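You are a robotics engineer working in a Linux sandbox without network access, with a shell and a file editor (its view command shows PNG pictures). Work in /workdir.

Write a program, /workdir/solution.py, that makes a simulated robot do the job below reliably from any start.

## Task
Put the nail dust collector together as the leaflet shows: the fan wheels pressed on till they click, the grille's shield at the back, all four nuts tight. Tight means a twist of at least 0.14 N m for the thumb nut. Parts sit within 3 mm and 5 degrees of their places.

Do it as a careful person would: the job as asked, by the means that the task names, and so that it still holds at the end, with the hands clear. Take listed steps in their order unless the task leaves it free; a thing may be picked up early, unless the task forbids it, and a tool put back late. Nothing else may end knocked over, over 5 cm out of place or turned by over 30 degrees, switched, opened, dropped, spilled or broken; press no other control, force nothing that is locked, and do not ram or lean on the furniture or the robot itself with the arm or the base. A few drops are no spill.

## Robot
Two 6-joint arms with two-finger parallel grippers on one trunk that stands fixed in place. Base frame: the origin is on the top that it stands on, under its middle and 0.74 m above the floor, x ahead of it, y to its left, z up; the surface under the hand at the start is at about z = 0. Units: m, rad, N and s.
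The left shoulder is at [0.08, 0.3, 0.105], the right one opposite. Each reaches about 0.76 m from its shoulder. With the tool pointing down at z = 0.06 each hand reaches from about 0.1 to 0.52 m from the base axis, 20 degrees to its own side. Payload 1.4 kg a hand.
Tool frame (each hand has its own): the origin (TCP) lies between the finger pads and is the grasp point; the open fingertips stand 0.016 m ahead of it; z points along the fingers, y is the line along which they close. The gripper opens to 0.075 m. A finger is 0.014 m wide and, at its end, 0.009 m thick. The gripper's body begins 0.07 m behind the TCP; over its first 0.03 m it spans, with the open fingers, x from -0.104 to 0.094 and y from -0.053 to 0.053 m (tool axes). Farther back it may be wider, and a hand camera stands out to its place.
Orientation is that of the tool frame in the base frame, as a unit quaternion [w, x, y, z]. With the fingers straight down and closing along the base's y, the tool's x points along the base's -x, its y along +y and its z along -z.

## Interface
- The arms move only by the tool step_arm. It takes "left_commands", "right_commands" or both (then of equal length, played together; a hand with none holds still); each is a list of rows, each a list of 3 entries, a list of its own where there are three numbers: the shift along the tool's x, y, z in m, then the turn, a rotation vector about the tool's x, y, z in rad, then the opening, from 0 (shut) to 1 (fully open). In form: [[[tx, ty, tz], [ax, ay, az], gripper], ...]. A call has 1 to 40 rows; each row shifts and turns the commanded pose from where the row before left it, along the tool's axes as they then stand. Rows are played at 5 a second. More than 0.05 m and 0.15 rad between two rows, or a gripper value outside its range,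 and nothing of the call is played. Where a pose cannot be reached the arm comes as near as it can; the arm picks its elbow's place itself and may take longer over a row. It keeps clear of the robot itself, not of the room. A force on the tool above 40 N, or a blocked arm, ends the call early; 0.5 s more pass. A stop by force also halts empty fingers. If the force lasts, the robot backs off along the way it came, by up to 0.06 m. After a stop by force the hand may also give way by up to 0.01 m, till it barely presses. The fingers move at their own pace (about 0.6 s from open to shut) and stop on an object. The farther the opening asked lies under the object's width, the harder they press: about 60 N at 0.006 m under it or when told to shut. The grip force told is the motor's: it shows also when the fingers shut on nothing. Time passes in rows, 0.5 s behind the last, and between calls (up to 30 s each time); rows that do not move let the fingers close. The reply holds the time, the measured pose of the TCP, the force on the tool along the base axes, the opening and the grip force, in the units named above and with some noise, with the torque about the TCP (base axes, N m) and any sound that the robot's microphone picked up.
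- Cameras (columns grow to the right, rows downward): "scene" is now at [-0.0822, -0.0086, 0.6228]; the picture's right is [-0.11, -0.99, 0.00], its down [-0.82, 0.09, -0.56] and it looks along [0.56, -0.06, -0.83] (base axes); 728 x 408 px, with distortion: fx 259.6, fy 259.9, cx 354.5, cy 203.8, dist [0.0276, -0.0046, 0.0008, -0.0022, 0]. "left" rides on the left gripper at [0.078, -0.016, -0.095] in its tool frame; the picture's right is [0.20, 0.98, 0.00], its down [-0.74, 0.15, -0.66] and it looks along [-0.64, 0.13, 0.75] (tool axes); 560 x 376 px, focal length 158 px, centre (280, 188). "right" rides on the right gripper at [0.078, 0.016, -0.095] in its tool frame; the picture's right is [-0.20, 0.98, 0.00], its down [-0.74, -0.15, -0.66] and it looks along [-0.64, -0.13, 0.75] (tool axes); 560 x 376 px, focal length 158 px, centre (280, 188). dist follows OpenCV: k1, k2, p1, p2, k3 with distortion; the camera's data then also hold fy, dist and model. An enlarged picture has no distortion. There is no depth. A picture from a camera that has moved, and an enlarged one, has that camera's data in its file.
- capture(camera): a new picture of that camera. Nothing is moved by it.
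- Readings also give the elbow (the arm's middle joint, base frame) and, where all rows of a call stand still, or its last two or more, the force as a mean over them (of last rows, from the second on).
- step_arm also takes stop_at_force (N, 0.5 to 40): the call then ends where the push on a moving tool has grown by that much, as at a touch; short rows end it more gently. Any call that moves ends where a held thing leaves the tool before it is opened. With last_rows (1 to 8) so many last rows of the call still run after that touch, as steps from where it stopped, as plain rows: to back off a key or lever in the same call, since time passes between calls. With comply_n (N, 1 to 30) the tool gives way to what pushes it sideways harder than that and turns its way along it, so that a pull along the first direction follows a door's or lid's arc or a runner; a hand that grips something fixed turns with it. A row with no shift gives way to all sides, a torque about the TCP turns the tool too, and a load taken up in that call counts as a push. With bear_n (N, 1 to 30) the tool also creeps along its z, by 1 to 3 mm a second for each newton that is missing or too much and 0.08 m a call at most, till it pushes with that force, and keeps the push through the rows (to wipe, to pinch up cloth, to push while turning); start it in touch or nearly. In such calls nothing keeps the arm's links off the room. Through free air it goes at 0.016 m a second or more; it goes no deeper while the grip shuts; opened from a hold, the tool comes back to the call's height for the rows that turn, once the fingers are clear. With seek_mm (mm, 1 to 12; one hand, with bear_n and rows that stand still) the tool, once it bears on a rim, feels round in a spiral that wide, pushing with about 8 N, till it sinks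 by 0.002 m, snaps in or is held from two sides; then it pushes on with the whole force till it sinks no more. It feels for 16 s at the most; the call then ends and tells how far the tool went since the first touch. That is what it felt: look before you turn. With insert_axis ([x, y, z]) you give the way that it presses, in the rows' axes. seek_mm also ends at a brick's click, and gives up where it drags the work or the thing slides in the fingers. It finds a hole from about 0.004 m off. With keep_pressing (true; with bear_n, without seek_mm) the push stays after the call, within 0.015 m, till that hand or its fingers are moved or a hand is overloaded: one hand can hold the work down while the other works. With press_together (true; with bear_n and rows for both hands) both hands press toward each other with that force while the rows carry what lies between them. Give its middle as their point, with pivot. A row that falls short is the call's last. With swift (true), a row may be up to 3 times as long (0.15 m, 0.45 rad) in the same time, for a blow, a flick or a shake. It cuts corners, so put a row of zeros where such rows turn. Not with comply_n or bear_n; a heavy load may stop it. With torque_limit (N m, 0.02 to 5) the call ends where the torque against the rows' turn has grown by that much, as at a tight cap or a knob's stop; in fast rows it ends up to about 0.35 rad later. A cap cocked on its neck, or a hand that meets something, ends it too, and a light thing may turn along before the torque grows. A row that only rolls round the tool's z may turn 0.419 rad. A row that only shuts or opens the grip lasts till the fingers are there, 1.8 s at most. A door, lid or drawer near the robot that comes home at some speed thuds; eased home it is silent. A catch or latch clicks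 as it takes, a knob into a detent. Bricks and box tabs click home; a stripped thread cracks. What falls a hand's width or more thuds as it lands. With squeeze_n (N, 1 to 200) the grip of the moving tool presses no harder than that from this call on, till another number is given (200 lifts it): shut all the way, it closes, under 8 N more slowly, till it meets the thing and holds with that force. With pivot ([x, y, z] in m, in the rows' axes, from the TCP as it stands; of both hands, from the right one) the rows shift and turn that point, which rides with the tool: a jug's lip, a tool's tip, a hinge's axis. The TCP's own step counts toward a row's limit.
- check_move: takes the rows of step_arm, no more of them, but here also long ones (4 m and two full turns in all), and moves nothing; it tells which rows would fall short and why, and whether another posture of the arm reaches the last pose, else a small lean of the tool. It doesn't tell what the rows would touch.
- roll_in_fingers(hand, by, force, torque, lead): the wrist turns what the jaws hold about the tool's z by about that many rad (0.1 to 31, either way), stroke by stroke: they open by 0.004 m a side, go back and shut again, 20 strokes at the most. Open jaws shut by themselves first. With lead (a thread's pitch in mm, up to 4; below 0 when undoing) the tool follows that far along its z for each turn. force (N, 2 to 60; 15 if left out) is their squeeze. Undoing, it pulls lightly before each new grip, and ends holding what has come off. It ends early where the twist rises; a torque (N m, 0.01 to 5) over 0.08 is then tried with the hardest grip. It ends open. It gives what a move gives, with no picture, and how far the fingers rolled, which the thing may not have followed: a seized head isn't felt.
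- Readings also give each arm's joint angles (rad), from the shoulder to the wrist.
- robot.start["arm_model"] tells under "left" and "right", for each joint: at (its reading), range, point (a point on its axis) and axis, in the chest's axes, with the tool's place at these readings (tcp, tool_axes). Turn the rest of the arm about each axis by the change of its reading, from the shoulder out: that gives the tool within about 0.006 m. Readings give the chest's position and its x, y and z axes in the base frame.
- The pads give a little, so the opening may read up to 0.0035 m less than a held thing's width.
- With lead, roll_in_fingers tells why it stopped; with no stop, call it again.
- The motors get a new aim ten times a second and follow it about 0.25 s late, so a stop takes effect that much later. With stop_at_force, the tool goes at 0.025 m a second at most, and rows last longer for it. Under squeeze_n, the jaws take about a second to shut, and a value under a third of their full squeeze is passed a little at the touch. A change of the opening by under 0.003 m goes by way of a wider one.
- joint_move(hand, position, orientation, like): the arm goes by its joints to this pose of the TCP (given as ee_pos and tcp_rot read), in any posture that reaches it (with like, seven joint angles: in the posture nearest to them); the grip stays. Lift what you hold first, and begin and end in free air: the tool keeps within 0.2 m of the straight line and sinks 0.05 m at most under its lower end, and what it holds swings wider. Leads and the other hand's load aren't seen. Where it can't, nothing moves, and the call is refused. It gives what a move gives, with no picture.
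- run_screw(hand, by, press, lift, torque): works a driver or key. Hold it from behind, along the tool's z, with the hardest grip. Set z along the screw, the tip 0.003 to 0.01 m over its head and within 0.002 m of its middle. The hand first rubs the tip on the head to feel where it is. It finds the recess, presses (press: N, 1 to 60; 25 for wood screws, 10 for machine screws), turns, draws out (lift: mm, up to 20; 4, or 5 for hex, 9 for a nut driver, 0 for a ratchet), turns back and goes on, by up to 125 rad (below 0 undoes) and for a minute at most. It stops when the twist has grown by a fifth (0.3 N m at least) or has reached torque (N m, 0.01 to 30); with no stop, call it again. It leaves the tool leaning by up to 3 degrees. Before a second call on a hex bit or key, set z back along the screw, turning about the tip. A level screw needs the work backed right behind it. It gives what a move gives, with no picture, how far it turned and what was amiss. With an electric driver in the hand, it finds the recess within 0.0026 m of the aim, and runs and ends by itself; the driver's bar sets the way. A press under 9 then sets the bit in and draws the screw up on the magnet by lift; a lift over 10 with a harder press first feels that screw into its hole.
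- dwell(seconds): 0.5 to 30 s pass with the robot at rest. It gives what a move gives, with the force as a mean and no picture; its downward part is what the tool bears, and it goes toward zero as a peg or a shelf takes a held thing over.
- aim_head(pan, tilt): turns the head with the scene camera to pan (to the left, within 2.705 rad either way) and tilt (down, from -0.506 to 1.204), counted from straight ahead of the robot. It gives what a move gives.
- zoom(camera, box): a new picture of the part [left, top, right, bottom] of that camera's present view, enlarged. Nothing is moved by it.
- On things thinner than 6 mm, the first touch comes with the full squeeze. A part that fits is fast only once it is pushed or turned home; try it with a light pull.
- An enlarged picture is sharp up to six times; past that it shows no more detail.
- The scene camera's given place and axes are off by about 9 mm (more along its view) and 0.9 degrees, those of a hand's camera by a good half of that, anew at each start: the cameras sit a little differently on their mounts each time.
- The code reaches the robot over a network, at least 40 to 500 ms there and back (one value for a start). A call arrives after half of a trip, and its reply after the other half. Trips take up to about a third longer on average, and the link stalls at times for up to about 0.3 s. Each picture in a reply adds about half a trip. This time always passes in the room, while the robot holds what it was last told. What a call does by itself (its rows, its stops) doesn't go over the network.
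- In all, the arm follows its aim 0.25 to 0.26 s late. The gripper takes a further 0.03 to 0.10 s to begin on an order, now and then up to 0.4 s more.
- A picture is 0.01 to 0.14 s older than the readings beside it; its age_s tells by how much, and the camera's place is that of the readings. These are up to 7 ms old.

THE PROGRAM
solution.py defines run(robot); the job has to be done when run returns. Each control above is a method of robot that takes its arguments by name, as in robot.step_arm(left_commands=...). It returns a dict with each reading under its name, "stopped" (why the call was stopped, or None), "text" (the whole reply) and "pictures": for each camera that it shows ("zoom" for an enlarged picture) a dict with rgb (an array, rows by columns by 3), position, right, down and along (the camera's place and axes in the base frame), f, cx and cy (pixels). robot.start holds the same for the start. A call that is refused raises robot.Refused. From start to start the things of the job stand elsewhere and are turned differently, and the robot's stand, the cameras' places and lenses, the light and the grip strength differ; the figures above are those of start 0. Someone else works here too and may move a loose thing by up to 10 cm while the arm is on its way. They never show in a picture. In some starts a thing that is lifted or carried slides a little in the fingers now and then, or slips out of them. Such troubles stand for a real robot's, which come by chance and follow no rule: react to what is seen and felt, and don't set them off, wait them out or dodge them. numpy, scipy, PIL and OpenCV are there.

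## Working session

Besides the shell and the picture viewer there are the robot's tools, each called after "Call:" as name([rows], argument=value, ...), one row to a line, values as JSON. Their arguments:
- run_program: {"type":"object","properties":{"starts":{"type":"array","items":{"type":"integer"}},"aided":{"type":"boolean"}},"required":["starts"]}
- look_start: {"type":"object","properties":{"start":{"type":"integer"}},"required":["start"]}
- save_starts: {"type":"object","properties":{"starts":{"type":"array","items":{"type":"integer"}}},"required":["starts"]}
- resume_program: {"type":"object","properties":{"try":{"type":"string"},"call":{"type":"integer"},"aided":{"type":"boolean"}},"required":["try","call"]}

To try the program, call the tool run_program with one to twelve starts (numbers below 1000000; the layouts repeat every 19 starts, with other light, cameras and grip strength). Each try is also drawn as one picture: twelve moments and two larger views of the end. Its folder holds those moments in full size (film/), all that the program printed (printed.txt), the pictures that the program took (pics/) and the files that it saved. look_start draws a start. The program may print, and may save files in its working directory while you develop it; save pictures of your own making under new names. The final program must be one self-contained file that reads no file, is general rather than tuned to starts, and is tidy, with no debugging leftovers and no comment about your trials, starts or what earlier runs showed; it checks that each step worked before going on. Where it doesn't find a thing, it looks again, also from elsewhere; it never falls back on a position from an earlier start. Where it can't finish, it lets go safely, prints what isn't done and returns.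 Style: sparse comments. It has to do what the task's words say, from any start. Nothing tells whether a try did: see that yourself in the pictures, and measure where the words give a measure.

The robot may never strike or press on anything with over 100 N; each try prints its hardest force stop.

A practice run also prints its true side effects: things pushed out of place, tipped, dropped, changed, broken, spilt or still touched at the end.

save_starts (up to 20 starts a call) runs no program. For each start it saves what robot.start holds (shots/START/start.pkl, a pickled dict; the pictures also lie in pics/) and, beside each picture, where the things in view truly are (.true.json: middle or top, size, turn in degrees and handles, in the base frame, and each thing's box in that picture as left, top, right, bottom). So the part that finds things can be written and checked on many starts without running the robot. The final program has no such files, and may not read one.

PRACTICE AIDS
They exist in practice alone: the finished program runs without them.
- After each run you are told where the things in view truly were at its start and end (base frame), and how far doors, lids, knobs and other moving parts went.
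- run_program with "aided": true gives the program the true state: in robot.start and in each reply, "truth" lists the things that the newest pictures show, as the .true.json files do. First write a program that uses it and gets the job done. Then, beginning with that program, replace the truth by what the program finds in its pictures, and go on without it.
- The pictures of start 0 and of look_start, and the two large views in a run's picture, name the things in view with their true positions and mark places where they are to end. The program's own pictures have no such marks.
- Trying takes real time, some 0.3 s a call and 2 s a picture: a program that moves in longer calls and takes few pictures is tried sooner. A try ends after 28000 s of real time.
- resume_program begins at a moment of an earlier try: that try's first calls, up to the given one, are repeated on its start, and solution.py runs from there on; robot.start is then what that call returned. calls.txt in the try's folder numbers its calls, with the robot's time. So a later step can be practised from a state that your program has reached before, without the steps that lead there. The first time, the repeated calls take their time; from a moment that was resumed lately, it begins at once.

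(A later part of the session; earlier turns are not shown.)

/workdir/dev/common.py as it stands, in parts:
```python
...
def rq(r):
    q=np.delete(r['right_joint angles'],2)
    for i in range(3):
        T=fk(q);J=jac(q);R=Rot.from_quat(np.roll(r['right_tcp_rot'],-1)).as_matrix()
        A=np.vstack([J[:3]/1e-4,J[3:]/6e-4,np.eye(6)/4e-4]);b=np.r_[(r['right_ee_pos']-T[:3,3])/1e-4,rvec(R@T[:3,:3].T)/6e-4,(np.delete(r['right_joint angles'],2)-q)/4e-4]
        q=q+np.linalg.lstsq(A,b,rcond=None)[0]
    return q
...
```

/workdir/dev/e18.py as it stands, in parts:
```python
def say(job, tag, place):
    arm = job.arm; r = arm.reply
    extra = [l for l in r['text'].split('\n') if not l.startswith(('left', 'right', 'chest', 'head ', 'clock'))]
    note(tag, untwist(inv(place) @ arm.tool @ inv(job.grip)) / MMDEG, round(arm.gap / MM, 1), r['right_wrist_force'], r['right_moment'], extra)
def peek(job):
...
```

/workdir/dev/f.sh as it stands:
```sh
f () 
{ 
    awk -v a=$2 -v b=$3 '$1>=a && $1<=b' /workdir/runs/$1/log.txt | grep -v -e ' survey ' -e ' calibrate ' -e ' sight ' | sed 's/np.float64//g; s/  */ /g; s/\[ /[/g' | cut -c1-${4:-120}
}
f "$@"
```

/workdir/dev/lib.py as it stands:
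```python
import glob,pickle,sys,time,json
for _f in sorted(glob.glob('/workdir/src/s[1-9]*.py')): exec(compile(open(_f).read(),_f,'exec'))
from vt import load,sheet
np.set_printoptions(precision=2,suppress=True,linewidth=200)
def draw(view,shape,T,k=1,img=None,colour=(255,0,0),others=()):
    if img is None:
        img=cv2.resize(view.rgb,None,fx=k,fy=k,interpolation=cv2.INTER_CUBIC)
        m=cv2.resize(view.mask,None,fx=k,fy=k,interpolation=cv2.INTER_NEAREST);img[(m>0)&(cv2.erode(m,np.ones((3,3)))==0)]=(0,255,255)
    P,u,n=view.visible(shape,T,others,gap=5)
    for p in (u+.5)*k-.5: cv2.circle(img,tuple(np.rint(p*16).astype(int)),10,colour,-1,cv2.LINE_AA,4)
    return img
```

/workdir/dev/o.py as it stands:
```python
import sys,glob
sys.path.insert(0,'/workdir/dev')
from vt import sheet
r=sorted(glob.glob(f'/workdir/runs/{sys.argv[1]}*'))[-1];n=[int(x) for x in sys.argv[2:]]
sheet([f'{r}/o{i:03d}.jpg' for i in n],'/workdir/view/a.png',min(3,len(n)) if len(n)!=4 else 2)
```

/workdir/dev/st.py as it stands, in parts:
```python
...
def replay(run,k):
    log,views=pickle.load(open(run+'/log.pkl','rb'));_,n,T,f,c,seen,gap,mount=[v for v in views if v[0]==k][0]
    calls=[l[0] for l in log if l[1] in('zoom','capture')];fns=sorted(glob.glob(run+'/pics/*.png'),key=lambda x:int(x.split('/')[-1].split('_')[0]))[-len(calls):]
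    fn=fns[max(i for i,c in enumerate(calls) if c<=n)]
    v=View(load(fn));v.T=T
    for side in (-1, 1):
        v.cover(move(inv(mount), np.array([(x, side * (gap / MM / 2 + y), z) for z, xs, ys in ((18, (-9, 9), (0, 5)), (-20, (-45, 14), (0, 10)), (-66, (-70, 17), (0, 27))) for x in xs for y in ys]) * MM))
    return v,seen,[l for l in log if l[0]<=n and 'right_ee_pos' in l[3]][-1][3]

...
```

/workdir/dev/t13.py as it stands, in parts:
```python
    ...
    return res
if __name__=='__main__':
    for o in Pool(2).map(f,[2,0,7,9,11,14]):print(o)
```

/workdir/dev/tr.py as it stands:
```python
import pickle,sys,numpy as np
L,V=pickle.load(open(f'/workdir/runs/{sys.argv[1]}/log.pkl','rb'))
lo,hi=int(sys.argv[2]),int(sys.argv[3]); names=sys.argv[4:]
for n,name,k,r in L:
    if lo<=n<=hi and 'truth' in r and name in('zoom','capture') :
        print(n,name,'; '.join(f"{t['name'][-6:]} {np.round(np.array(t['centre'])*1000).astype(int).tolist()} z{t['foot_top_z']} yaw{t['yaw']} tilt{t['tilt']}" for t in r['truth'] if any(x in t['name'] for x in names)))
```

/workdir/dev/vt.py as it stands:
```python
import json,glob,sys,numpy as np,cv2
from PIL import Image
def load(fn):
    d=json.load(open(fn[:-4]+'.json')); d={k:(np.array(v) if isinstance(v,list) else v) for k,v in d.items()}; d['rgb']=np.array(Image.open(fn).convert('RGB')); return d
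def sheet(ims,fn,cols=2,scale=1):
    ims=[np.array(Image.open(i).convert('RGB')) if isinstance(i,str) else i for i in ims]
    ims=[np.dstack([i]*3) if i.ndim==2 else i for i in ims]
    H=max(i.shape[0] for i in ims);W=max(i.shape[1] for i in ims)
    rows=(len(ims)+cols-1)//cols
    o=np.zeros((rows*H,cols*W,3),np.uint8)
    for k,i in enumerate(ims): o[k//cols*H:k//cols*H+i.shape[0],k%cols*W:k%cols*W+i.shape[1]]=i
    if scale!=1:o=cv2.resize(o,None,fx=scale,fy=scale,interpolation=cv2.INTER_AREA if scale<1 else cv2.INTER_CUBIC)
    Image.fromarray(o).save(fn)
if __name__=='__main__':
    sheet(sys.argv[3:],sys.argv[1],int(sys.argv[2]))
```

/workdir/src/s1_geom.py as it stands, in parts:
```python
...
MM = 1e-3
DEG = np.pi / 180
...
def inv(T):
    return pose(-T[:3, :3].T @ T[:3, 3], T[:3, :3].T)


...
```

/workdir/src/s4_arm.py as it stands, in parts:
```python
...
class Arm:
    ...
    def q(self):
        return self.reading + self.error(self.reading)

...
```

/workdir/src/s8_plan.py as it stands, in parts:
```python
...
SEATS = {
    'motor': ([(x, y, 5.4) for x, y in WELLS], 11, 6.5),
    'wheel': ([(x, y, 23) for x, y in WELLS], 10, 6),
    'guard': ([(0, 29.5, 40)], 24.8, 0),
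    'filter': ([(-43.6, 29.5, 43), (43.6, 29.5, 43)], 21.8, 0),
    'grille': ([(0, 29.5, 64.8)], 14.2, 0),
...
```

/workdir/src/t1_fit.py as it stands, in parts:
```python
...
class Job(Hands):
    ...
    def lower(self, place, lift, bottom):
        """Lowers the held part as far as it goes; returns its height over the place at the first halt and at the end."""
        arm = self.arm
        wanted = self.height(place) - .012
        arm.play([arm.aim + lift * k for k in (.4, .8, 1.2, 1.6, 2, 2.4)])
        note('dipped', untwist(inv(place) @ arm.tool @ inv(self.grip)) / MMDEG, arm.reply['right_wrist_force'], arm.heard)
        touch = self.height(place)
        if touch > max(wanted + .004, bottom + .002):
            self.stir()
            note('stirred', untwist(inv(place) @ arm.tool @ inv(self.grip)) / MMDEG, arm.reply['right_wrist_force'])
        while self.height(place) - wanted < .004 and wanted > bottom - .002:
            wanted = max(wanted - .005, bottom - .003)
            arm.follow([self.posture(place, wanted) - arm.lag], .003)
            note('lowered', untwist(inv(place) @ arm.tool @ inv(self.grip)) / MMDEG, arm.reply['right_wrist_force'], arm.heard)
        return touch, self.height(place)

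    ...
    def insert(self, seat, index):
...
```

View /workdir/view/a.png

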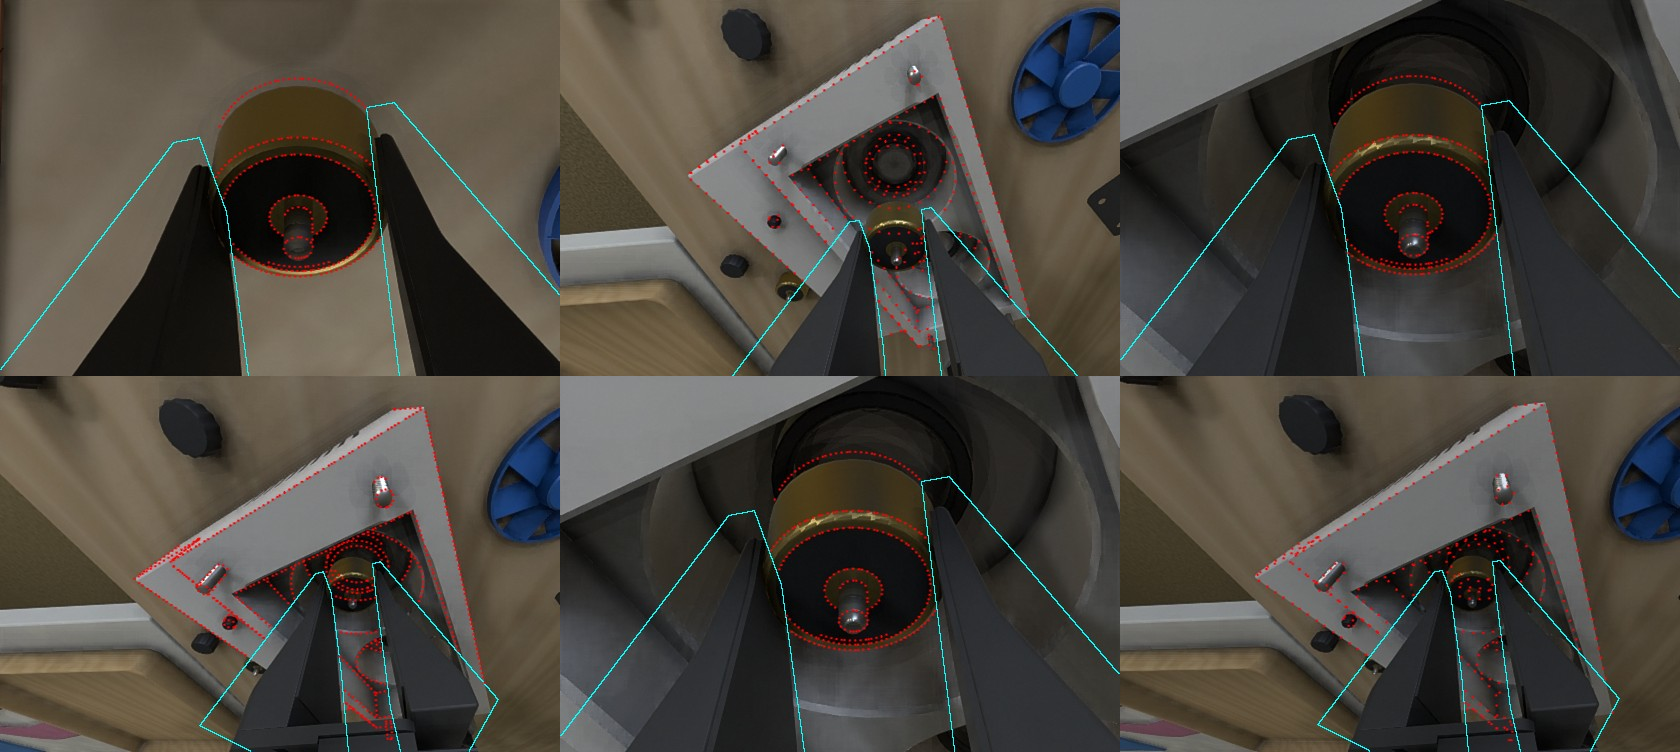

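```bash
cd /workdir; cat > dev/t20.py <<'E'
import os,sys; os.chdir('/workdir'); sys.path.insert(0,'dev')
from st import *
def attempts(run,kind):
    log,views=pickle.load(open(run+'/log.pkl','rb'));V={v[0]:v for v in views};cur=None;out=[];new=False
    for l in open(run+'/log.txt'):
        w=l.split()
        if len(w)<3 or not w[0].isdigit(): continue
        nums=lambda:[float(x) for x in re.findall(r'-?\d+\.?\d*',l[l.index('['):])]
        if w[2]=='fetch': cur=w[3]
        if cur!=kind: continue
        if w[2]=='turn': out.append(dict(cost=w[3],n=w[0],dips=[],tools=[]))
        if not out: continue
        if w[2]=='measure' and w[3]=='case': k=int(w[-1][1:])
        if w[2]=='hover': v=V[k];tool=inv(v[5])@inv(v[7]);h=nums();out[-1]['gap']=v[6]
        if w[2]=='dipped': x=nums();out[-1]['dips'].append(x[2]);out[-1]['tools'].append((tool,h,x))
        if w[2] in('lowered','stirred'): out[-1]['dips'][-1]=nums()[2]
    return out
if __name__=='__main__':
  for r in sorted(glob.glob('runs/038*')):
    for a in attempts(r,sys.argv[1]):
        if not a['tools']: continue
        T=a['tools'][0][0]
        print(r[14:],a['n'],a['cost'],'at',(T[:2,3]/MM).round(),'back dir',round(np.arctan2(-T[1,0],-T[0,0])/DEG),'tilt',round(np.arcsin(T[2,0])/DEG),round(np.arcsin(T[2,1])/DEG),'tcp-over-foot',round(T[2,3]/MM-a['tools'][0][1][2]-5-SEATS[sys.argv[1]][0][0][2],1),np.round(a['dips']).astype(int))
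E
python3 dev/t20.py motor
```

```text
0 148 1.2 at [-42.  28.] back dir -15 tilt 0 -2 tcp-over-foot 28.5 [15 15 16 16 15 16 15  8]
0 279 1.2 at [44. 28.] back dir 171 tilt -8 1 tcp-over-foot 26.0 [8]
1 134 1.2 at [-45.  29.] back dir -12 tilt 0 -2 tcp-over-foot 25.2 [13 12 18 12 12 13  7]
1 550 1.2 at [44. 29.] back dir -165 tilt -1 1 tcp-over-foot 26.4 [17 17 17 18 12 18 17 11 18 18]
1 752 1.7 at [44. 29.] back dir -165 tilt -1 1 tcp-over-foot 24.3 [20 20 20 19 20 14 19 14 20 20]
1 1113 1.7 at [44. 28.] back dir -165 tilt 0 2 tcp-over-foot 24.9 [19 19 14 19  4]
10 154 1.2 at [-45.  29.] back dir 0 tilt 0 -1 tcp-over-foot 23.1 [3]
10 184 1.7 at [44. 28.] back dir -165 tilt 0 1 tcp-over-foot 24.3 [19 18 19 19 13 13 18  3]
13 108 1.7 at [-43.  29.] back dir -15 tilt 0 -1 tcp-over-foot 24.7 [18 11 17 18 11 17 12 18 18  5]
13 407 0.7 at [36. 30.] back dir -2 tilt -17 -2 tcp-over-foot 24.8 [3]
16 127 1.3 at [-43.  28.] back dir 9 tilt 0 -1 tcp-over-foot 25.8 [11 11 11 11  8]
16 262 1.7 at [44. 29.] back dir -171 tilt -1 1 tcp-over-foot 23.5 [13 13 13 13  4]
3 135 1.7 at [-45.  26.] back dir -15 tilt 0 -2 tcp-over-foot 24.1 [19 18 18 19 19 19 19 20 19 19]
3 614 1.2 at [-45.  29.] back dir -15 tilt -1 -1 tcp-over-foot 26.2 [16 17 17 10 17 17 16 17 16 10]
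3 813 1.2 at [-45.  28.] back dir -6 tilt 0 -1 tcp-over-foot 23.6 [4]
3 849 1.2 at [44. 30.] back dir -165 tilt 0 1 tcp-over-foot 27.1 [17 17 11 17 17 10 17 18 11 18]
3 1006 1.2 at [43. 28.] back dir -165 tilt -1 1 tcp-over-foot 27.9 [16 16 17 16 16  9 16 16 10 17]
3 1154 1.2 at [44. 30.] back dir -168 tilt 0 1 tcp-over-foot 25.3 [12  4]
4 159 1.2 at [-44.  29.] back dir -12 tilt 1 -1 tcp-over-foot 25.4 [11 12 17 11  0]
4 321 1.7 at [43. 28.] back dir 177 tilt -1 0 tcp-over-foot 24.6 [12 13 12 12 13  3]
5 161 1.7 at [-42.  28.] back dir -18 tilt 0 -1 tcp-over-foot 27.1 [16 16 17 16 16 16 16 16 15 16]
5 387 1.7 at [-45.  27.] back dir -15 tilt -1 -1 tcp-over-foot 23.8 [19  4]
5 494 1.7 at [44. 29.] back dir -171 tilt 2 0 tcp-over-foot 23.1 [15 15 14 16 15  5]
6 120 1.7 at [-44.  29.] back dir -15 tilt 0 -1 tcp-over-foot 24.9 [19 19 13 19 16 15 10 15  8]
6 394 1.7 at [44. 28.] back dir -165 tilt 0 1 tcp-over-foot 24.8 [19 20 19 18 19 19 20 19 19 19]
6 836 1.7 at [44. 27.] back dir -165 tilt 0 2 tcp-over-foot 23.8 [20 20 20 20 20 14 20  4]
7 126 1.7 at [-45.  27.] back dir -15 tilt 0 -2 tcp-over-foot 24.6 [19 18 18 19 12 19 19 14 19 13]
7 460 1.7 at [-44.  27.] back dir -12 tilt 2 -3 tcp-over-foot 24.5 [14 19 19 14 13 19 19  5]
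7 748 1.7 at [43. 31.] back dir 174 tilt -2 1 tcp-over-foot 27.5 [10 10 10 10  9  9 10  4]
8 134 1.0 at [-45.  29.] back dir 4 tilt -8 -1 tcp-over-foot 25.2 [-1]
8 166 0.7 at [44. 28.] back dir -171 tilt -9 1 tcp-over-foot 26.0 [7]
9 161 1.7 at [-43.  30.] back dir -15 tilt -1 -2 tcp-over-foot 22.6 [16 16 16 16 16 16 18]
9 479 1.7 at [-43.  29.] back dir -12 tilt 0 -1 tcp-over-foot 23.5 [15 15 20 15 16 15 14  4]
9 680 1.7 at [43. 29.] back dir -165 tilt 0 1 tcp-over-foot 24.6 [21 21 15 20 20 20 14 20  4]
```

```bash
cd /workdir; cat > /tmp/a.py <<'E'
import os,sys; os.chdir('/workdir'); sys.path.insert(0,'dev')
from st import *
from scipy.spatial.transform import Rotation as Ro
for s,lo,hi in ((3,135,460),(6,394,800),(7,126,400),(1,752,1050),(5,161,340)):
    log,views=pickle.load(open(f'runs/038_start{s}/log.pkl','rb'));R={l[0]:l for l in log}
    for l in open(f'runs/038_start{s}/log.txt'):
        w=l.split()
        if len(w)>3 and w[2]=='dipped' and lo<int(w[0])<hi:
            r=R[int(w[0])][3];q=r['right_tcp_rot'];M=Ro.from_quat([*q[1:],q[0]]).as_matrix()
            F=M.T@r['right_wrist_force'];T=M.T@r['right_moment']
            print(s,w[0],l[l.index('['):l.index(']')+1],'F',F.round(1),'M',T.round(2),'r',round(-T[1]/F[2]*1000),round(T[0]/F[2]*1000))
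E
python3 /tmp/a.py | awk 'NR%2'; ls runs/038_start3/film
```

```text
3 181 [ 1.7 -3.6 17.8 -1.  -0.3  0. ] F [ -0.6   5.9 -18.3] M [ 0.6  -0.8  -0.14] r -44 -32
3 269 [ 3.9 -0.8 17.9 -0.1 -0.3 -0. ] F [  0.6   7.4 -19.1] M [ 0.58 -0.92 -0.17] r -48 -31
3 358 [ 1.5 -4.  18.9 -0.5 -0.5  0. ] F [ -1.2   4.  -19.3] M [ 0.62 -0.74 -0.12] r -38 -32
3 448 [ 2.3 -5.1 18.7 -0.5 -0.1 -0. ] F [ -0.6   6.7 -16. ] M [ 0.55 -0.66 -0.08] r -41 -34
6 460 [ 0.5  1.8 19.2  0.6  0.2 -0.1] F [  2.9  -8.1 -14.3] M [-0.89 -0.92  0.36] r -65 62
6 548 [ 0.3  3.7 18.1  1.  -0.3  0.2] F [  0.7  -8.  -15.3] M [-0.87 -0.79  0.22] r -52 57
6 636 [-0.4  3.6 18.5  1.2  0.3  0.2] F [  1.6  -7.6 -15.4] M [-0.89 -0.97  0.29] r -63 57
6 717 [ 2.8  4.2 18.7  1.2 -0.6 -0.2] F [  0.2  -6.3 -15.6] M [-0.88 -0.87  0.33] r -56 56
7 156 [ 1.3 -1.1 18.6  0.2 -1.   0.4] F [  0.9   6.7 -14.3] M [ 0.68 -0.84 -0.11] r -59 -48
7 204 [ 1.8  0.6 17.8 -0.2 -1.6  0.3] F [  0.8   5.8 -15. ] M [ 0.66 -0.88 -0.18] r -59 -44
7 243 [ 1.1 -0.  18.3 -0.2 -0.7  0.3] F [  0.4   5.5 -15. ] M [ 0.68 -0.85 -0.14] r -57 -45
7 315 [ 2.2 -0.2 19.1  0.  -1.   0. ] F [  1.5   4.6 -17.7] M [ 0.61 -1.01 -0.11] r -57 -34
7 395 [ 0.2 -1.4 19.3  0.1 -0.9  0.4] F [  1.1   6.9 -16.3] M [ 0.76 -1.02 -0.15] r -62 -46
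1 810 [ 1.5  0.6 19.4  1.  -0.3  0. ] F [  3.9  -5.4 -17.7] M [-0.68 -0.98  0.29] r -55 38
1 882 [ 3.   1.6 19.1  0.9 -1.   0.2] F [  3.1  -6.8 -15.3] M [-0.67 -0.94  0.2 ] r -62 44
1 954 [ 0.2  0.7 18.9  0.4 -0.5  0.4] F [  2.2  -4.6 -14.8] M [-0.68 -0.93  0.2 ] r -63 46
1 1026 [-0.1  1.1 13.6  0.5  0.3  0.2] F [ 1.1 -2.  -8.5] M [ 0.16 -0.35 -0.01] r -42 -19
5 186 [ 0.4 -1.3 15.6 -0.6 -0.1  0.2] F [-0.5  5.1 -9.5] M [ 0.38 -0.43 -0.09] r -45 -40
5 224 [ 1.1 -0.4 16.3 -0.2 -0.3  0.3] F [  1.1   5.8 -12.3] M [ 0.55 -0.69 -0.09] r -56 -45
5 262 [ 0.3 -1.2 15.9 -0.4  0.   0.3] F [  0.9   6.  -12.9] M [ 0.39 -0.69 -0.13] r -53 -30
5 280 [ 1.2 -1.5 15.7 -1.  -0.3  0. ] F [  1.4   6.4 -10.9] M [ 0.53 -0.64 -0.18] r -59 -49
5 327 [ 0.2 -1.  15.8 -0.8 -0.2  0. ] F [  1.7   5.4 -11.3] M [ 0.39 -0.68 -0.12] r -61 -35
00_0s.png
01_117s.png
02_248s.png
03_497s.png
04_948s.png
05_1237s.png
06_1675s.png
07_2260s.png
08_2991s.png
09_3496s.png
10_4012s.png
11_4602s.png
```

```bash
cd /workdir; python3 dev/t20.py wheel; bash dev/f.sh 038_start13 440 482 | grep -v -e settled ; bash dev/f.sh 038_start16 385 524 | grep -v -e settled -e 'measure case' -e 'held 0.4'
```

```text
0 459 0.2 at [-43.  29.] back dir -18 tilt 0 -2 tcp-over-foot 22.9 [1]
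0 491 0.2 at [44. 29.] back dir -159 tilt -2 1 tcp-over-foot 24.7 [3]
1 1312 0.2 at [-43.  29.] back dir -18 tilt 0 -1 tcp-over-foot 22.3 [3]
1 1358 0.2 at [44. 30.] back dir -162 tilt -1 1 tcp-over-foot 23.2 [1]
10 419 0.2 at [-45.  30.] back dir -15 tilt 0 -1 tcp-over-foot 21.5 [3]
10 458 0.2 at [44. 29.] back dir -162 tilt -1 0 tcp-over-foot 21.9 [2]
13 444 0.2 at [-44.  29.] back dir -18 tilt 0 0 tcp-over-foot 22.9 [7]
16 370 0.2 at [-41.  27.] back dir -18 tilt 14 -2 tcp-over-foot 23.3 [15 15 15 14 14 15 14 15 14  8]
3 1199 0.2 at [-46.  29.] back dir -15 tilt 0 -2 tcp-over-foot 22.5 [2]
3 1248 0.2 at [45. 29.] back dir -162 tilt -1 1 tcp-over-foot 22.2 [2]
4 420 0.2 at [-44.  28.] back dir -18 tilt 0 -1 tcp-over-foot 22.9 [1]
4 455 0.2 at [44. 28.] back dir -162 tilt -2 0 tcp-over-foot 25.9 [3]
5 624 0.2 at [-42.  29.] back dir -18 tilt -1 -1 tcp-over-foot 24.0 [0]
5 679 0.2 at [43. 29.] back dir -162 tilt 0 1 tcp-over-foot 22.4 [2]
6 1126 0.2 at [-45.  30.] back dir -18 tilt 0 -1 tcp-over-foot 22.6 [1]
6 1175 0.2 at [44. 28.] back dir -162 tilt 0 1 tcp-over-foot 22.4 [0]
7 890 0.2 at [-45.  28.] back dir -15 tilt 0 -1 tcp-over-foot 22.0 [2]
7 929 0.2 at [43. 30.] back dir -160 tilt -1 0 tcp-over-foot 22.3 [5]
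8 202 0.2 at [-46.  30.] back dir -18 tilt -1 0 tcp-over-foot 22.3 [3]
8 247 0.2 at [44. 28.] back dir -165 tilt -1 1 tcp-over-foot 22.2 [3]
9 1015 0.2 at [-44.  28.] back dir -21 tilt -1 -2 tcp-over-foot 27.6 [8 0]
9 1102 0.2 at [42. 29.] back dir -165 tilt -1 1 tcp-over-foot 22.3 [2]
441 886s at grasp wheel 0.9 [0.6 -0.6 -0.5 -0.5 -0.2 -0.2] [-0.6 -1.4 0.6 0.1 0.2 -0.2] 
442 887s grip 22.9 52.1 [1. -0. 0.5 -0. 0.4 0. ] 
444 889s held 1 0.81 [-0.2 0. 0.4 -0.5 -0.1 -0.1] #96
444 889s turn 0.2 
449 900s measure case 0.77 [-0.9 -0.1 1.3 -0.1 -0.6 -0.2] #97
457 914s held 0.4 0.75 [-0.1 0.1 0.1 0.1 -0.1 0. ] #98
458 914s measure case 0.72 [1. -0.7 2.8 -0.4 -0.8 0.1] #99
458 914s hover [0.2 0.2 11.4 0.3 0.1 -0.1] 
459 917s dipped [-1. 1.6 7.1 0.6 -0.3 -0.1] [-4.7, -3.9, 2.9] 
460 918s lowered [-1. 1.1 7.3 0.3 -0.2 0. ] [3.2, 3.7, 6.6] 
464 923s measure case 0.77 [-0.7 1.3 1.8 -0.1 -0.5 -0.2] #100
465 923s measure wheel 0.44 [-0.6 1.1 7. -7.1 -6. -0.5] #101
465 923s seated wheel 0.44 [-0.6 1.1 7. -7.1 -6. -0.5] 
478 950s click 4 
479 951s click 10 
480 952s click 16 
481 953s click 22 
482 956s TROUBLE the wheel did not click 
388 691s hover [1. 0.1 9.5 -0.5 -1. -0.5] 
391 694s hover [0.1 -0.6 10.2 -0.7 0.3 0. ] 
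392 696s dipped [1.2 -0.9 14.5 -0.9 -0.2 0. ] [-3.6, -2.9, 8.1] 
393 701s stirred [1.1 -1.4 14.7 -1. 0.2 0.4] [-1.9, -1.4, 9.2] 
402 712s hover [0. 0.7 11. 0.2 0.1 0.1] 
405 714s hover [0.2 -0. 9.9 -0.2 0.2 0. ] 
406 717s dipped [1. -0.1 14.2 -0.2 0. 0.2] [-3.3, -3.6, 8.1] 
407 722s stirred [1. -0.5 14.6 -0.3 0.2 0.4] [-3.4, -4.1, 6.8] 
413 727s hover [1.6 0.6 11.4 0.4 0.1 0.2] 
420 737s hover [1.6 0.5 9.6 -0.5 -0.2 -0.2] 
421 739s dipped [0.7 0.2 14.1 -0.6 -0.3 -0.2] [-2.7, -1.2, 8.7] 
422 744s stirred [0.9 -0.2 14.6 -0.3 -0. 0.2] [0.6, 2.8, 10.0] 
430 753s hover [0.3 3. 10.7 0.7 0.2 0.2] 
433 756s hover [-0.1 0.9 10.4 -0.3 0.2 0.1] 
434 758s dipped [0.8 -1.2 13.7 -0.5 -0.2 0.2] [-3.1, -4.6, 7.6] 
435 763s stirred [1.1 -1.8 14.3 -0.5 0.3 0.4] [-1.2, -0.1, 7.7] 
445 776s hover [-1.7 -0. 9.6 0.1 0.3 0.1] 
446 778s dipped [0.5 -0.4 14.1 -0.1 0.1 0.2] [-3.5, -4.1, 8.3] 
447 783s stirred [0.9 -0.5 14.5 -0.1 0.2 0.4] [-1.7, -1.5, 8.2] 
453 788s hover [0.5 -0.1 10.8 0.2 0.1 0. ] 
458 795s hover [0.1 -1.9 10. -0.4 0.3 -0.1] 
459 797s dipped [1.1 -1. 14.3 -0.8 -0.2 -0.1] [-2.8, -4.1, 7.5] 
460 802s stirred [1.1 -1.3 14.7 -0.6 0.2 0. ] [-1.9, -2.1, 8.7] 
466 807s hover [2.8 2.4 11. 0.3 -0.2 0. ] 
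470 812s hover [2.2 2.4 9.7 0.2 0.2 0.3] 
471 814s dipped [1. -0.1 14.1 -0. -0. 0.3] [-4.6, -3.5, 7.8] 
472 819s stirred [1.1 -0.4 14.4 0. 0.2 0.3] [0.0, 0.1, 11.2] 
479 826s hover [-2.2 -1.5 10.8 0.3 0. -0.1] 
480 829s dipped [-0. 0.3 14.6 0.4 0.2 -0.1] [-3.7, -4.2, 6.7] 
481 833s stirred [0.5 -0.1 14.7 0.4 0.3 0.3] [-2.0, -2.4, 6.3] 
489 842s hover [1.8 -0.6 9.9 0.1 -0.2 0.1] 
494 848s hover [1.4 -2. 10.1 -0.7 -0.2 -0. ] 
495 851s dipped [-0.4 -0.6 13.5 -0.8 -0.3 0.2] [-5.1, -3.5, 6.6] 
496 856s stirred [-0.2 -1. 13.9 -0.5 0.1 0.4] [-1.2, -0.6, 9.2] 
503 863s hover [-2.4 2.9 11.7 0.3 0.4 -0.1] 
506 865s hover [-2.3 2.2 9.4 -0.2 0. -0.1] 
507 868s dipped [-1.3 -0.4 7.7 0.3 0.5 0.2] [-2.6, -2.5, 4.5] 
512 872s measure wheel 0.71 [-2.6 1.5 7.6 -4.2 -3.5 -0.4] #132
512 872s seated wheel 0.71 [-2.6 1.5 7.6 -4.2 -3.5 -0.4] 
520 887s click 4 
521 888s click 10 
522 889s click 16 
523 890s click 22 
524 892s TROUBLE the wheel did not click 
```

```bash
cd /workdir; python3 dev/tr.py 038_start13 400 465 case motor wheel | cut -c1-330 | tail -7;  python3 dev/tr.py 038_start16 120 512 case motor wheel | cut -c1-330 | awk 'NR%14==0'; bash dev/f.sh 038_start16 340 384 | grep -v settled; grep -h seated runs/038_start*/log.txt | grep -e wheel -e motor | cut -c1-90 | sort -k4,4 -s | awk '{$1="";$2="";$3="";print}' | paste - - ; python3 dev/o.py 038_start16 110 131 132 133
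```

```text
437 zoom r case [318, -43, 41] z[0.0, 0.081] yaw132.0 tilt0;  motor [325, -95, 21] z[0.007, 0.035] yaw68.0 tilt0;  motor [266, -31, 21] z[0.007, 0.035] yaw-107.0 tilt0;  wheel [201, -287, 8] z[0.0, 0.016] yaw147.0 tilt0;  wheel [137, -182, 8] z[0.0, 0.016] yaw128.0 tilt0
444 zoom r case [318, -43, 41] z[0.0, 0.081] yaw132.0 tilt0;  motor [325, -95, 21] z[0.007, 0.035] yaw68.0 tilt0;  motor [266, -31, 21] z[0.007, 0.035] yaw-107.0 tilt0;  wheel [197, -289, 32] z[0.024, 0.041] yaw147.0 tilt1;  wheel [137, -182, 8] z[0.0, 0.016] yaw128.0 tilt0
449 zoom r case [318, -43, 41] z[0.0, 0.081] yaw132.0 tilt0;  motor [325, -95, 21] z[0.007, 0.035] yaw68.0 tilt0;  motor [266, -31, 21] z[0.007, 0.035] yaw-107.0 tilt0;  wheel [322, -96, 99] z[0.091, 0.108] yaw-68.0 tilt1;  wheel [137, -182, 8] z[0.0, 0.016] yaw128.0 tilt0
457 zoom r case [318, -43, 41] z[0.0, 0.081] yaw132.0 tilt0;  motor [325, -95, 21] z[0.007, 0.035] yaw68.0 tilt0;  motor [266, -31, 21] z[0.007, 0.035] yaw-107.0 tilt0;  wheel [326, -95, 51] z[0.042, 0.06] yaw-69.0 tilt1;  wheel [137, -182, 8] z[0.0, 0.016] yaw128.0 tilt0
458 zoom r case [318, -43, 41] z[0.0, 0.081] yaw132.0 tilt0;  motor [325, -95, 21] z[0.007, 0.035] yaw68.0 tilt0;  motor [266, -31, 21] z[0.007, 0.035] yaw-107.0 tilt0;  wheel [326, -95, 50] z[0.041, 0.059] yaw-69.0 tilt1;  wheel [137, -182, 8] z[0.0, 0.016] yaw128.0 tilt0
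464 zoom r case [318, -43, 41] z[0.0, 0.081] yaw132.0 tilt0;  motor [324, -95, 21] z[0.007, 0.035] yaw68.0 tilt0;  motor [266, -31, 21] z[0.007, 0.035] yaw-107.0 tilt0;  wheel [326, -101, 40] z[0.011, 0.068] yaw-66.0 tilt33;  wheel [137, -182, 8] z[0.0, 0.016] yaw128.0 tilt0
465 zoom r case [318, -43, 41] z[0.0, 0.081] yaw132.0 tilt0;  motor [324, -95, 21] z[0.007, 0.035] yaw68.0 tilt0;  motor [266, -31, 21] z[0.007, 0.035] yaw-107.0 tilt0;  wheel [326, -101, 40] z[0.011, 0.068] yaw-66.0 tilt33;  wheel [137, -182, 8] z[0.0, 0.016] yaw128.0 tilt0
160 zoom r case [252, -30, 41] z[0.0, 0.081] yaw145.0 tilt0;  motor [464, -183, 14] z[0.0, 0.028] yaw-55.0 tilt0;  motor [270, -77, 37] z[0.023, 0.051] yaw107.0 tilt1;  wheel [187, -298, 8] z[0.0, 0.016] yaw151.0 tilt0;  wheel [116, -185, 8] z[0.0, 0.016] yaw-117.0 tilt0
197 zoom r case [251, -30, 41] z[0.0, 0.081] yaw145.0 tilt0;  motor [464, -183, 14] z[0.0, 0.028] yaw-55.0 tilt0;  motor [269, -79, 21] z[0.007, 0.035] yaw102.0 tilt0;  wheel [187, -298, 8] z[0.0, 0.016] yaw151.0 tilt0;  wheel [116, -185, 8] z[0.0, 0.016] yaw-117.0 tilt0
249 zoom r case [251, -30, 41] z[0.0, 0.081] yaw145.0 tilt0;  motor [462, -183, 14] z[0.0, 0.028] yaw-55.0 tilt0;  motor [269, -79, 21] z[0.007, 0.035] yaw102.0 tilt0;  wheel [187, -298, 8] z[0.0, 0.016] yaw151.0 tilt0;  wheel [116, -185, 8] z[0.0, 0.016] yaw-117.0 tilt0
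293 zoom r case [251, -30, 41] z[0.0, 0.081] yaw145.0 tilt0;  motor [197, -32, 38] z[0.023, 0.052] yaw-96.0 tilt1;  motor [269, -79, 21] z[0.007, 0.035] yaw102.0 tilt0;  wheel [187, -298, 8] z[0.0, 0.016] yaw151.0 tilt0;  wheel [116, -185, 8] z[0.0, 0.016] yaw-117.0 tilt0
341 zoom r case [251, -30, 41] z[0.0, 0.081] yaw145.0 tilt0;  motor [199, -28, 40] z[0.026, 0.054] yaw-97.0 tilt1;  motor [269, -79, 21] z[0.007, 0.035] yaw102.0 tilt0;  wheel [187, -298, 8] z[0.0, 0.016] yaw151.0 tilt0;  wheel [116, -185, 8] z[0.0, 0.016] yaw-117.0 tilt0
395 zoom r case [253, -29, 41] z[0.0, 0.081] yaw146.0 tilt0;  motor [201, -29, 21] z[0.007, 0.035] yaw-100.0 tilt0;  motor [273, -78, 21] z[0.007, 0.035] yaw103.0 tilt0;  wheel [187, -298, 8] z[0.0, 0.016] yaw151.0 tilt0;  wheel [273, -80, 52] z[0.043, 0.062] yaw-21.0 tilt2
433 zoom r case [253, -29, 41] z[0.0, 0.081] yaw146.0 tilt0;  motor [201, -29, 21] z[0.007, 0.035] yaw-100.0 tilt0;  motor [273, -78, 21] z[0.007, 0.035] yaw103.0 tilt0;  wheel [187, -298, 8] z[0.0, 0.016] yaw151.0 tilt0;  wheel [272, -78, 49] z[0.039, 0.06] yaw-21.0 tilt3
474 zoom r case [253, -29, 41] z[0.0, 0.081] yaw146.0 tilt0;  motor [201, -29, 21] z[0.007, 0.035] yaw-100.0 tilt0;  motor [273, -78, 21] z[0.007, 0.035] yaw103.0 tilt0;  wheel [187, -298, 8] z[0.0, 0.016] yaw151.0 tilt0;  wheel [270, -77, 53] z[0.043, 0.063] yaw-21.0 tilt3
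512 zoom r case [253, -29, 41] z[0.0, 0.081] yaw146.0 tilt0;  motor [201, -29, 21] z[0.007, 0.035] yaw-100.0 tilt0;  motor [273, -78, 21] z[0.007, 0.035] yaw103.0 tilt0;  wheel [187, -298, 8] z[0.0, 0.016] yaw151.0 tilt0;  wheel [272, -81, 42] z[0.031, 0.054] yaw-21.0 tilt4
340 631s held 0.4 0.73 [0. -0. -0. -0. 0.1 -0. ] #74
341 631s measure case 0.63 [-0.1 -0.6 2.9 -0.4 -0.9 0. ] #75
341 631s hover [-0.7 -0.3 12.4 0. -0.4 -0.1] 
346 639s held 0.4 0.73 [-0. -0. 0.1 -0. -0.1 -0. ] #76
347 639s measure case 0.64 [-0. 0.3 2.7 -0.3 -0.8 -0.1] #77
347 639s hover [-1.8 -0.3 11.4 -0.1 0.3 -0.2] 
348 642s dipped [-1.5 -1.6 4.3 -1.2 0.6 0.1] [-1.2, 1.5, 0.9] 
352 646s measure case 0.69 [-0.8 -1. 3. -0.3 -0.6 1. ] #78
353 646s measure motor 0.86 [-0.1 0.6 -1.2 0.3 0.4 0.1] #79
353 646s seated motor 0.86 [-0.1 0.6 -1.2 0.3 0.4 0.1] 
353 646s CHECKPOINT 2 
361 646s fetch wheel [116.6 -184.4] [(0.3), (0.4), (1.3)] 
364 652s measure wheel 0.75 [1.9 1.6 -2.8 0.4 -0. 0.2] #80
367 657s at grasp wheel 0.7 [0.2 0.1 -0.2 -0.3 0.2 -0.2] [-0.1 -0.7 -0. 0.2 0.3 0.1] 
368 658s grip 22.4 57.4 [0.5 0. 0.1 -0. 0.3 -0. ] 
370 660s held 1 0.75 [-0.5 0. 0.9 0.6 -0.2 -0.1] #81
370 660s turn 0.2 
374 667s measure case 0.63 [-0.1 -1. 2.1 -0.3 -0.4 -0.1] #82
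380 676s held 0.4 0.37 [0.2 0.6 1.6 0.3 0.8 -0.1] #83
380 676s held 1 0.58 [-3.1 0.1 -0.6 0.2 13.9 0.1] #84
381 676s measure case 0.61 [0.4 -0.9 2.2 -0.9 -0.4 -0.1] #85
381 676s hover [1.5 1.9 9.4 7.5 -11.6 0.5] 
   motor 0.92 [ 0. -0. -0.2 -0.2 0.3 0. ]	   motor 0.89 [-1. 0.4 -1.1 -0.1 0.4 0.1]
   motor 0.91 [-0. -0.8 -0.3 -0.2 0.2 -0.1]	   motor 0.72 [-5. 0.1 1.8 -0.3 14.3 -0.6]
   motor 0.91 [-0.2 -0.6 -1. -0.2 -0. -0.1]	   motor 0.89 [-0.4 -0.7 -1. -0.4 0.6 -0.1]
   motor 0.95 [-0.4 0.5 -0.7 0.3 0.2 0. ]	   motor 0.95 [-0.3 1.2 -1.5 0.2 0.6 0.3]
   motor 0.92 [-0.2 0.2 -0.7 -0. -0.1 0. ]	   motor 0.86 [-0.1 0.6 -1.2 0.3 0.4 0.1]
   motor 0.96 [-0.6 -0.5 -0.6 0. 0.2 -0.1]	   motor 0.91 [ 0. -0.7 -1. -0.4 0.4 -0.1]
   motor 0.94 [-0.4 -0.7 -0.4 0.1 0.6 0. ]	   motor 0.91 [-0.7 -0.2 -0.8 -0.8 0.6 0. ]
   motor 0.9 [-1.4 -0.7 -0.2 0.1 -0. -0.1]	   motor 0.85 [-0.1 0.1 -1.5 -0.3 -0.1 0.1]
   motor 0.95 [-0.4 0.5 -0.8 0.2 0.2 -0. ]	   motor 0.88 [-0.1 -0.4 -1. -0.2 0.6 -0.1]
   motor 0.94 [-0.7 -0.4 -0.5 -0.1 0.3 0.1]	   motor 0.68 [ 0.8 -1.1 -3.6 -9.5 0.8 0.1]
   motor 0.96 [-1. 1.4 -0.4 0.4 0.1 0. ]	   motor 0.9 [-1.1 0.5 -0.9 -0. 0.5 0.2]
   motor 0.8 [-1.1 -0.9 0.6 -0.1 0.5 0.1]	   motor 0.85 [-0.8 -0.3 -0.3 -0.5 0.2 0.1]
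   wheel 0.67 [-0.2 1.1 0.1 -0. 0.2 0.2]	   wheel 0.6 [-0.7 -0.6 0.2 -0.6 0.4 -0.2]
   wheel 0.65 [-1.1 0.2 0.3 1.5 -0.2 0.2]	   wheel 0.66 [ 0.4 -0.7 -1.3 -0.1 0.3 -0.1]
   wheel 0.64 [-0.8 0.5 0.3 0.7 -1.4 0.2]	   wheel 0.61 [-0.4 -1.3 -0.6 -0.2 0.1 -0.2]
   wheel 0.44 [-0.6 1.1 7. -7.1 -6. -0.5]	   wheel 0.71 [-2.6 1.5 7.6 -4.2 -3.5 -0.4]
   wheel 0.66 [-0.4 0.7 0.2 1.1 -0.7 0.1]	   wheel 0.78 [ 0.4 -1.1 0.1 0.1 0.5 -0.2]
   wheel 0.69 [ 1. 0.5 0.1 0.2 -0.1 0.2]	   wheel 0.63 [ 0.6 -0.7 0.1 -0.2 -0.1 -0.2]
   wheel 0.7 [0.1 0.8 0. 0.4 0. 0.2]	   wheel 0.65 [ 0.5 -1. -0.2 -0.1 0.4 -0.2]
   wheel 0.67 [ 0. -0.7 -0.7 0.9 1.2 -0. ]	   wheel 0.7 [-0.2 -0.7 -0.9 0.1 0.4 -0.1]
   wheel 0.68 [ 0.4 0.9 0.5 0.7 -0.3 0.2]	   wheel 0.75 [ 1.1 -0.4 0.3 -0.3 0.2 -0.1]
   wheel 0.61 [-0.3 0.9 0.4 0. -1.5 0.1]	   wheel 0.62 [ 0.3 -1.1 0.1 -0.3 0.2 -0.2]
   wheel 0.61 [-0.8 0. 0.3 0.4 1.2 0.1]	   wheel 0.64 [ 0.7 -0.4 0.3 -0.7 -0. -0.2]
```

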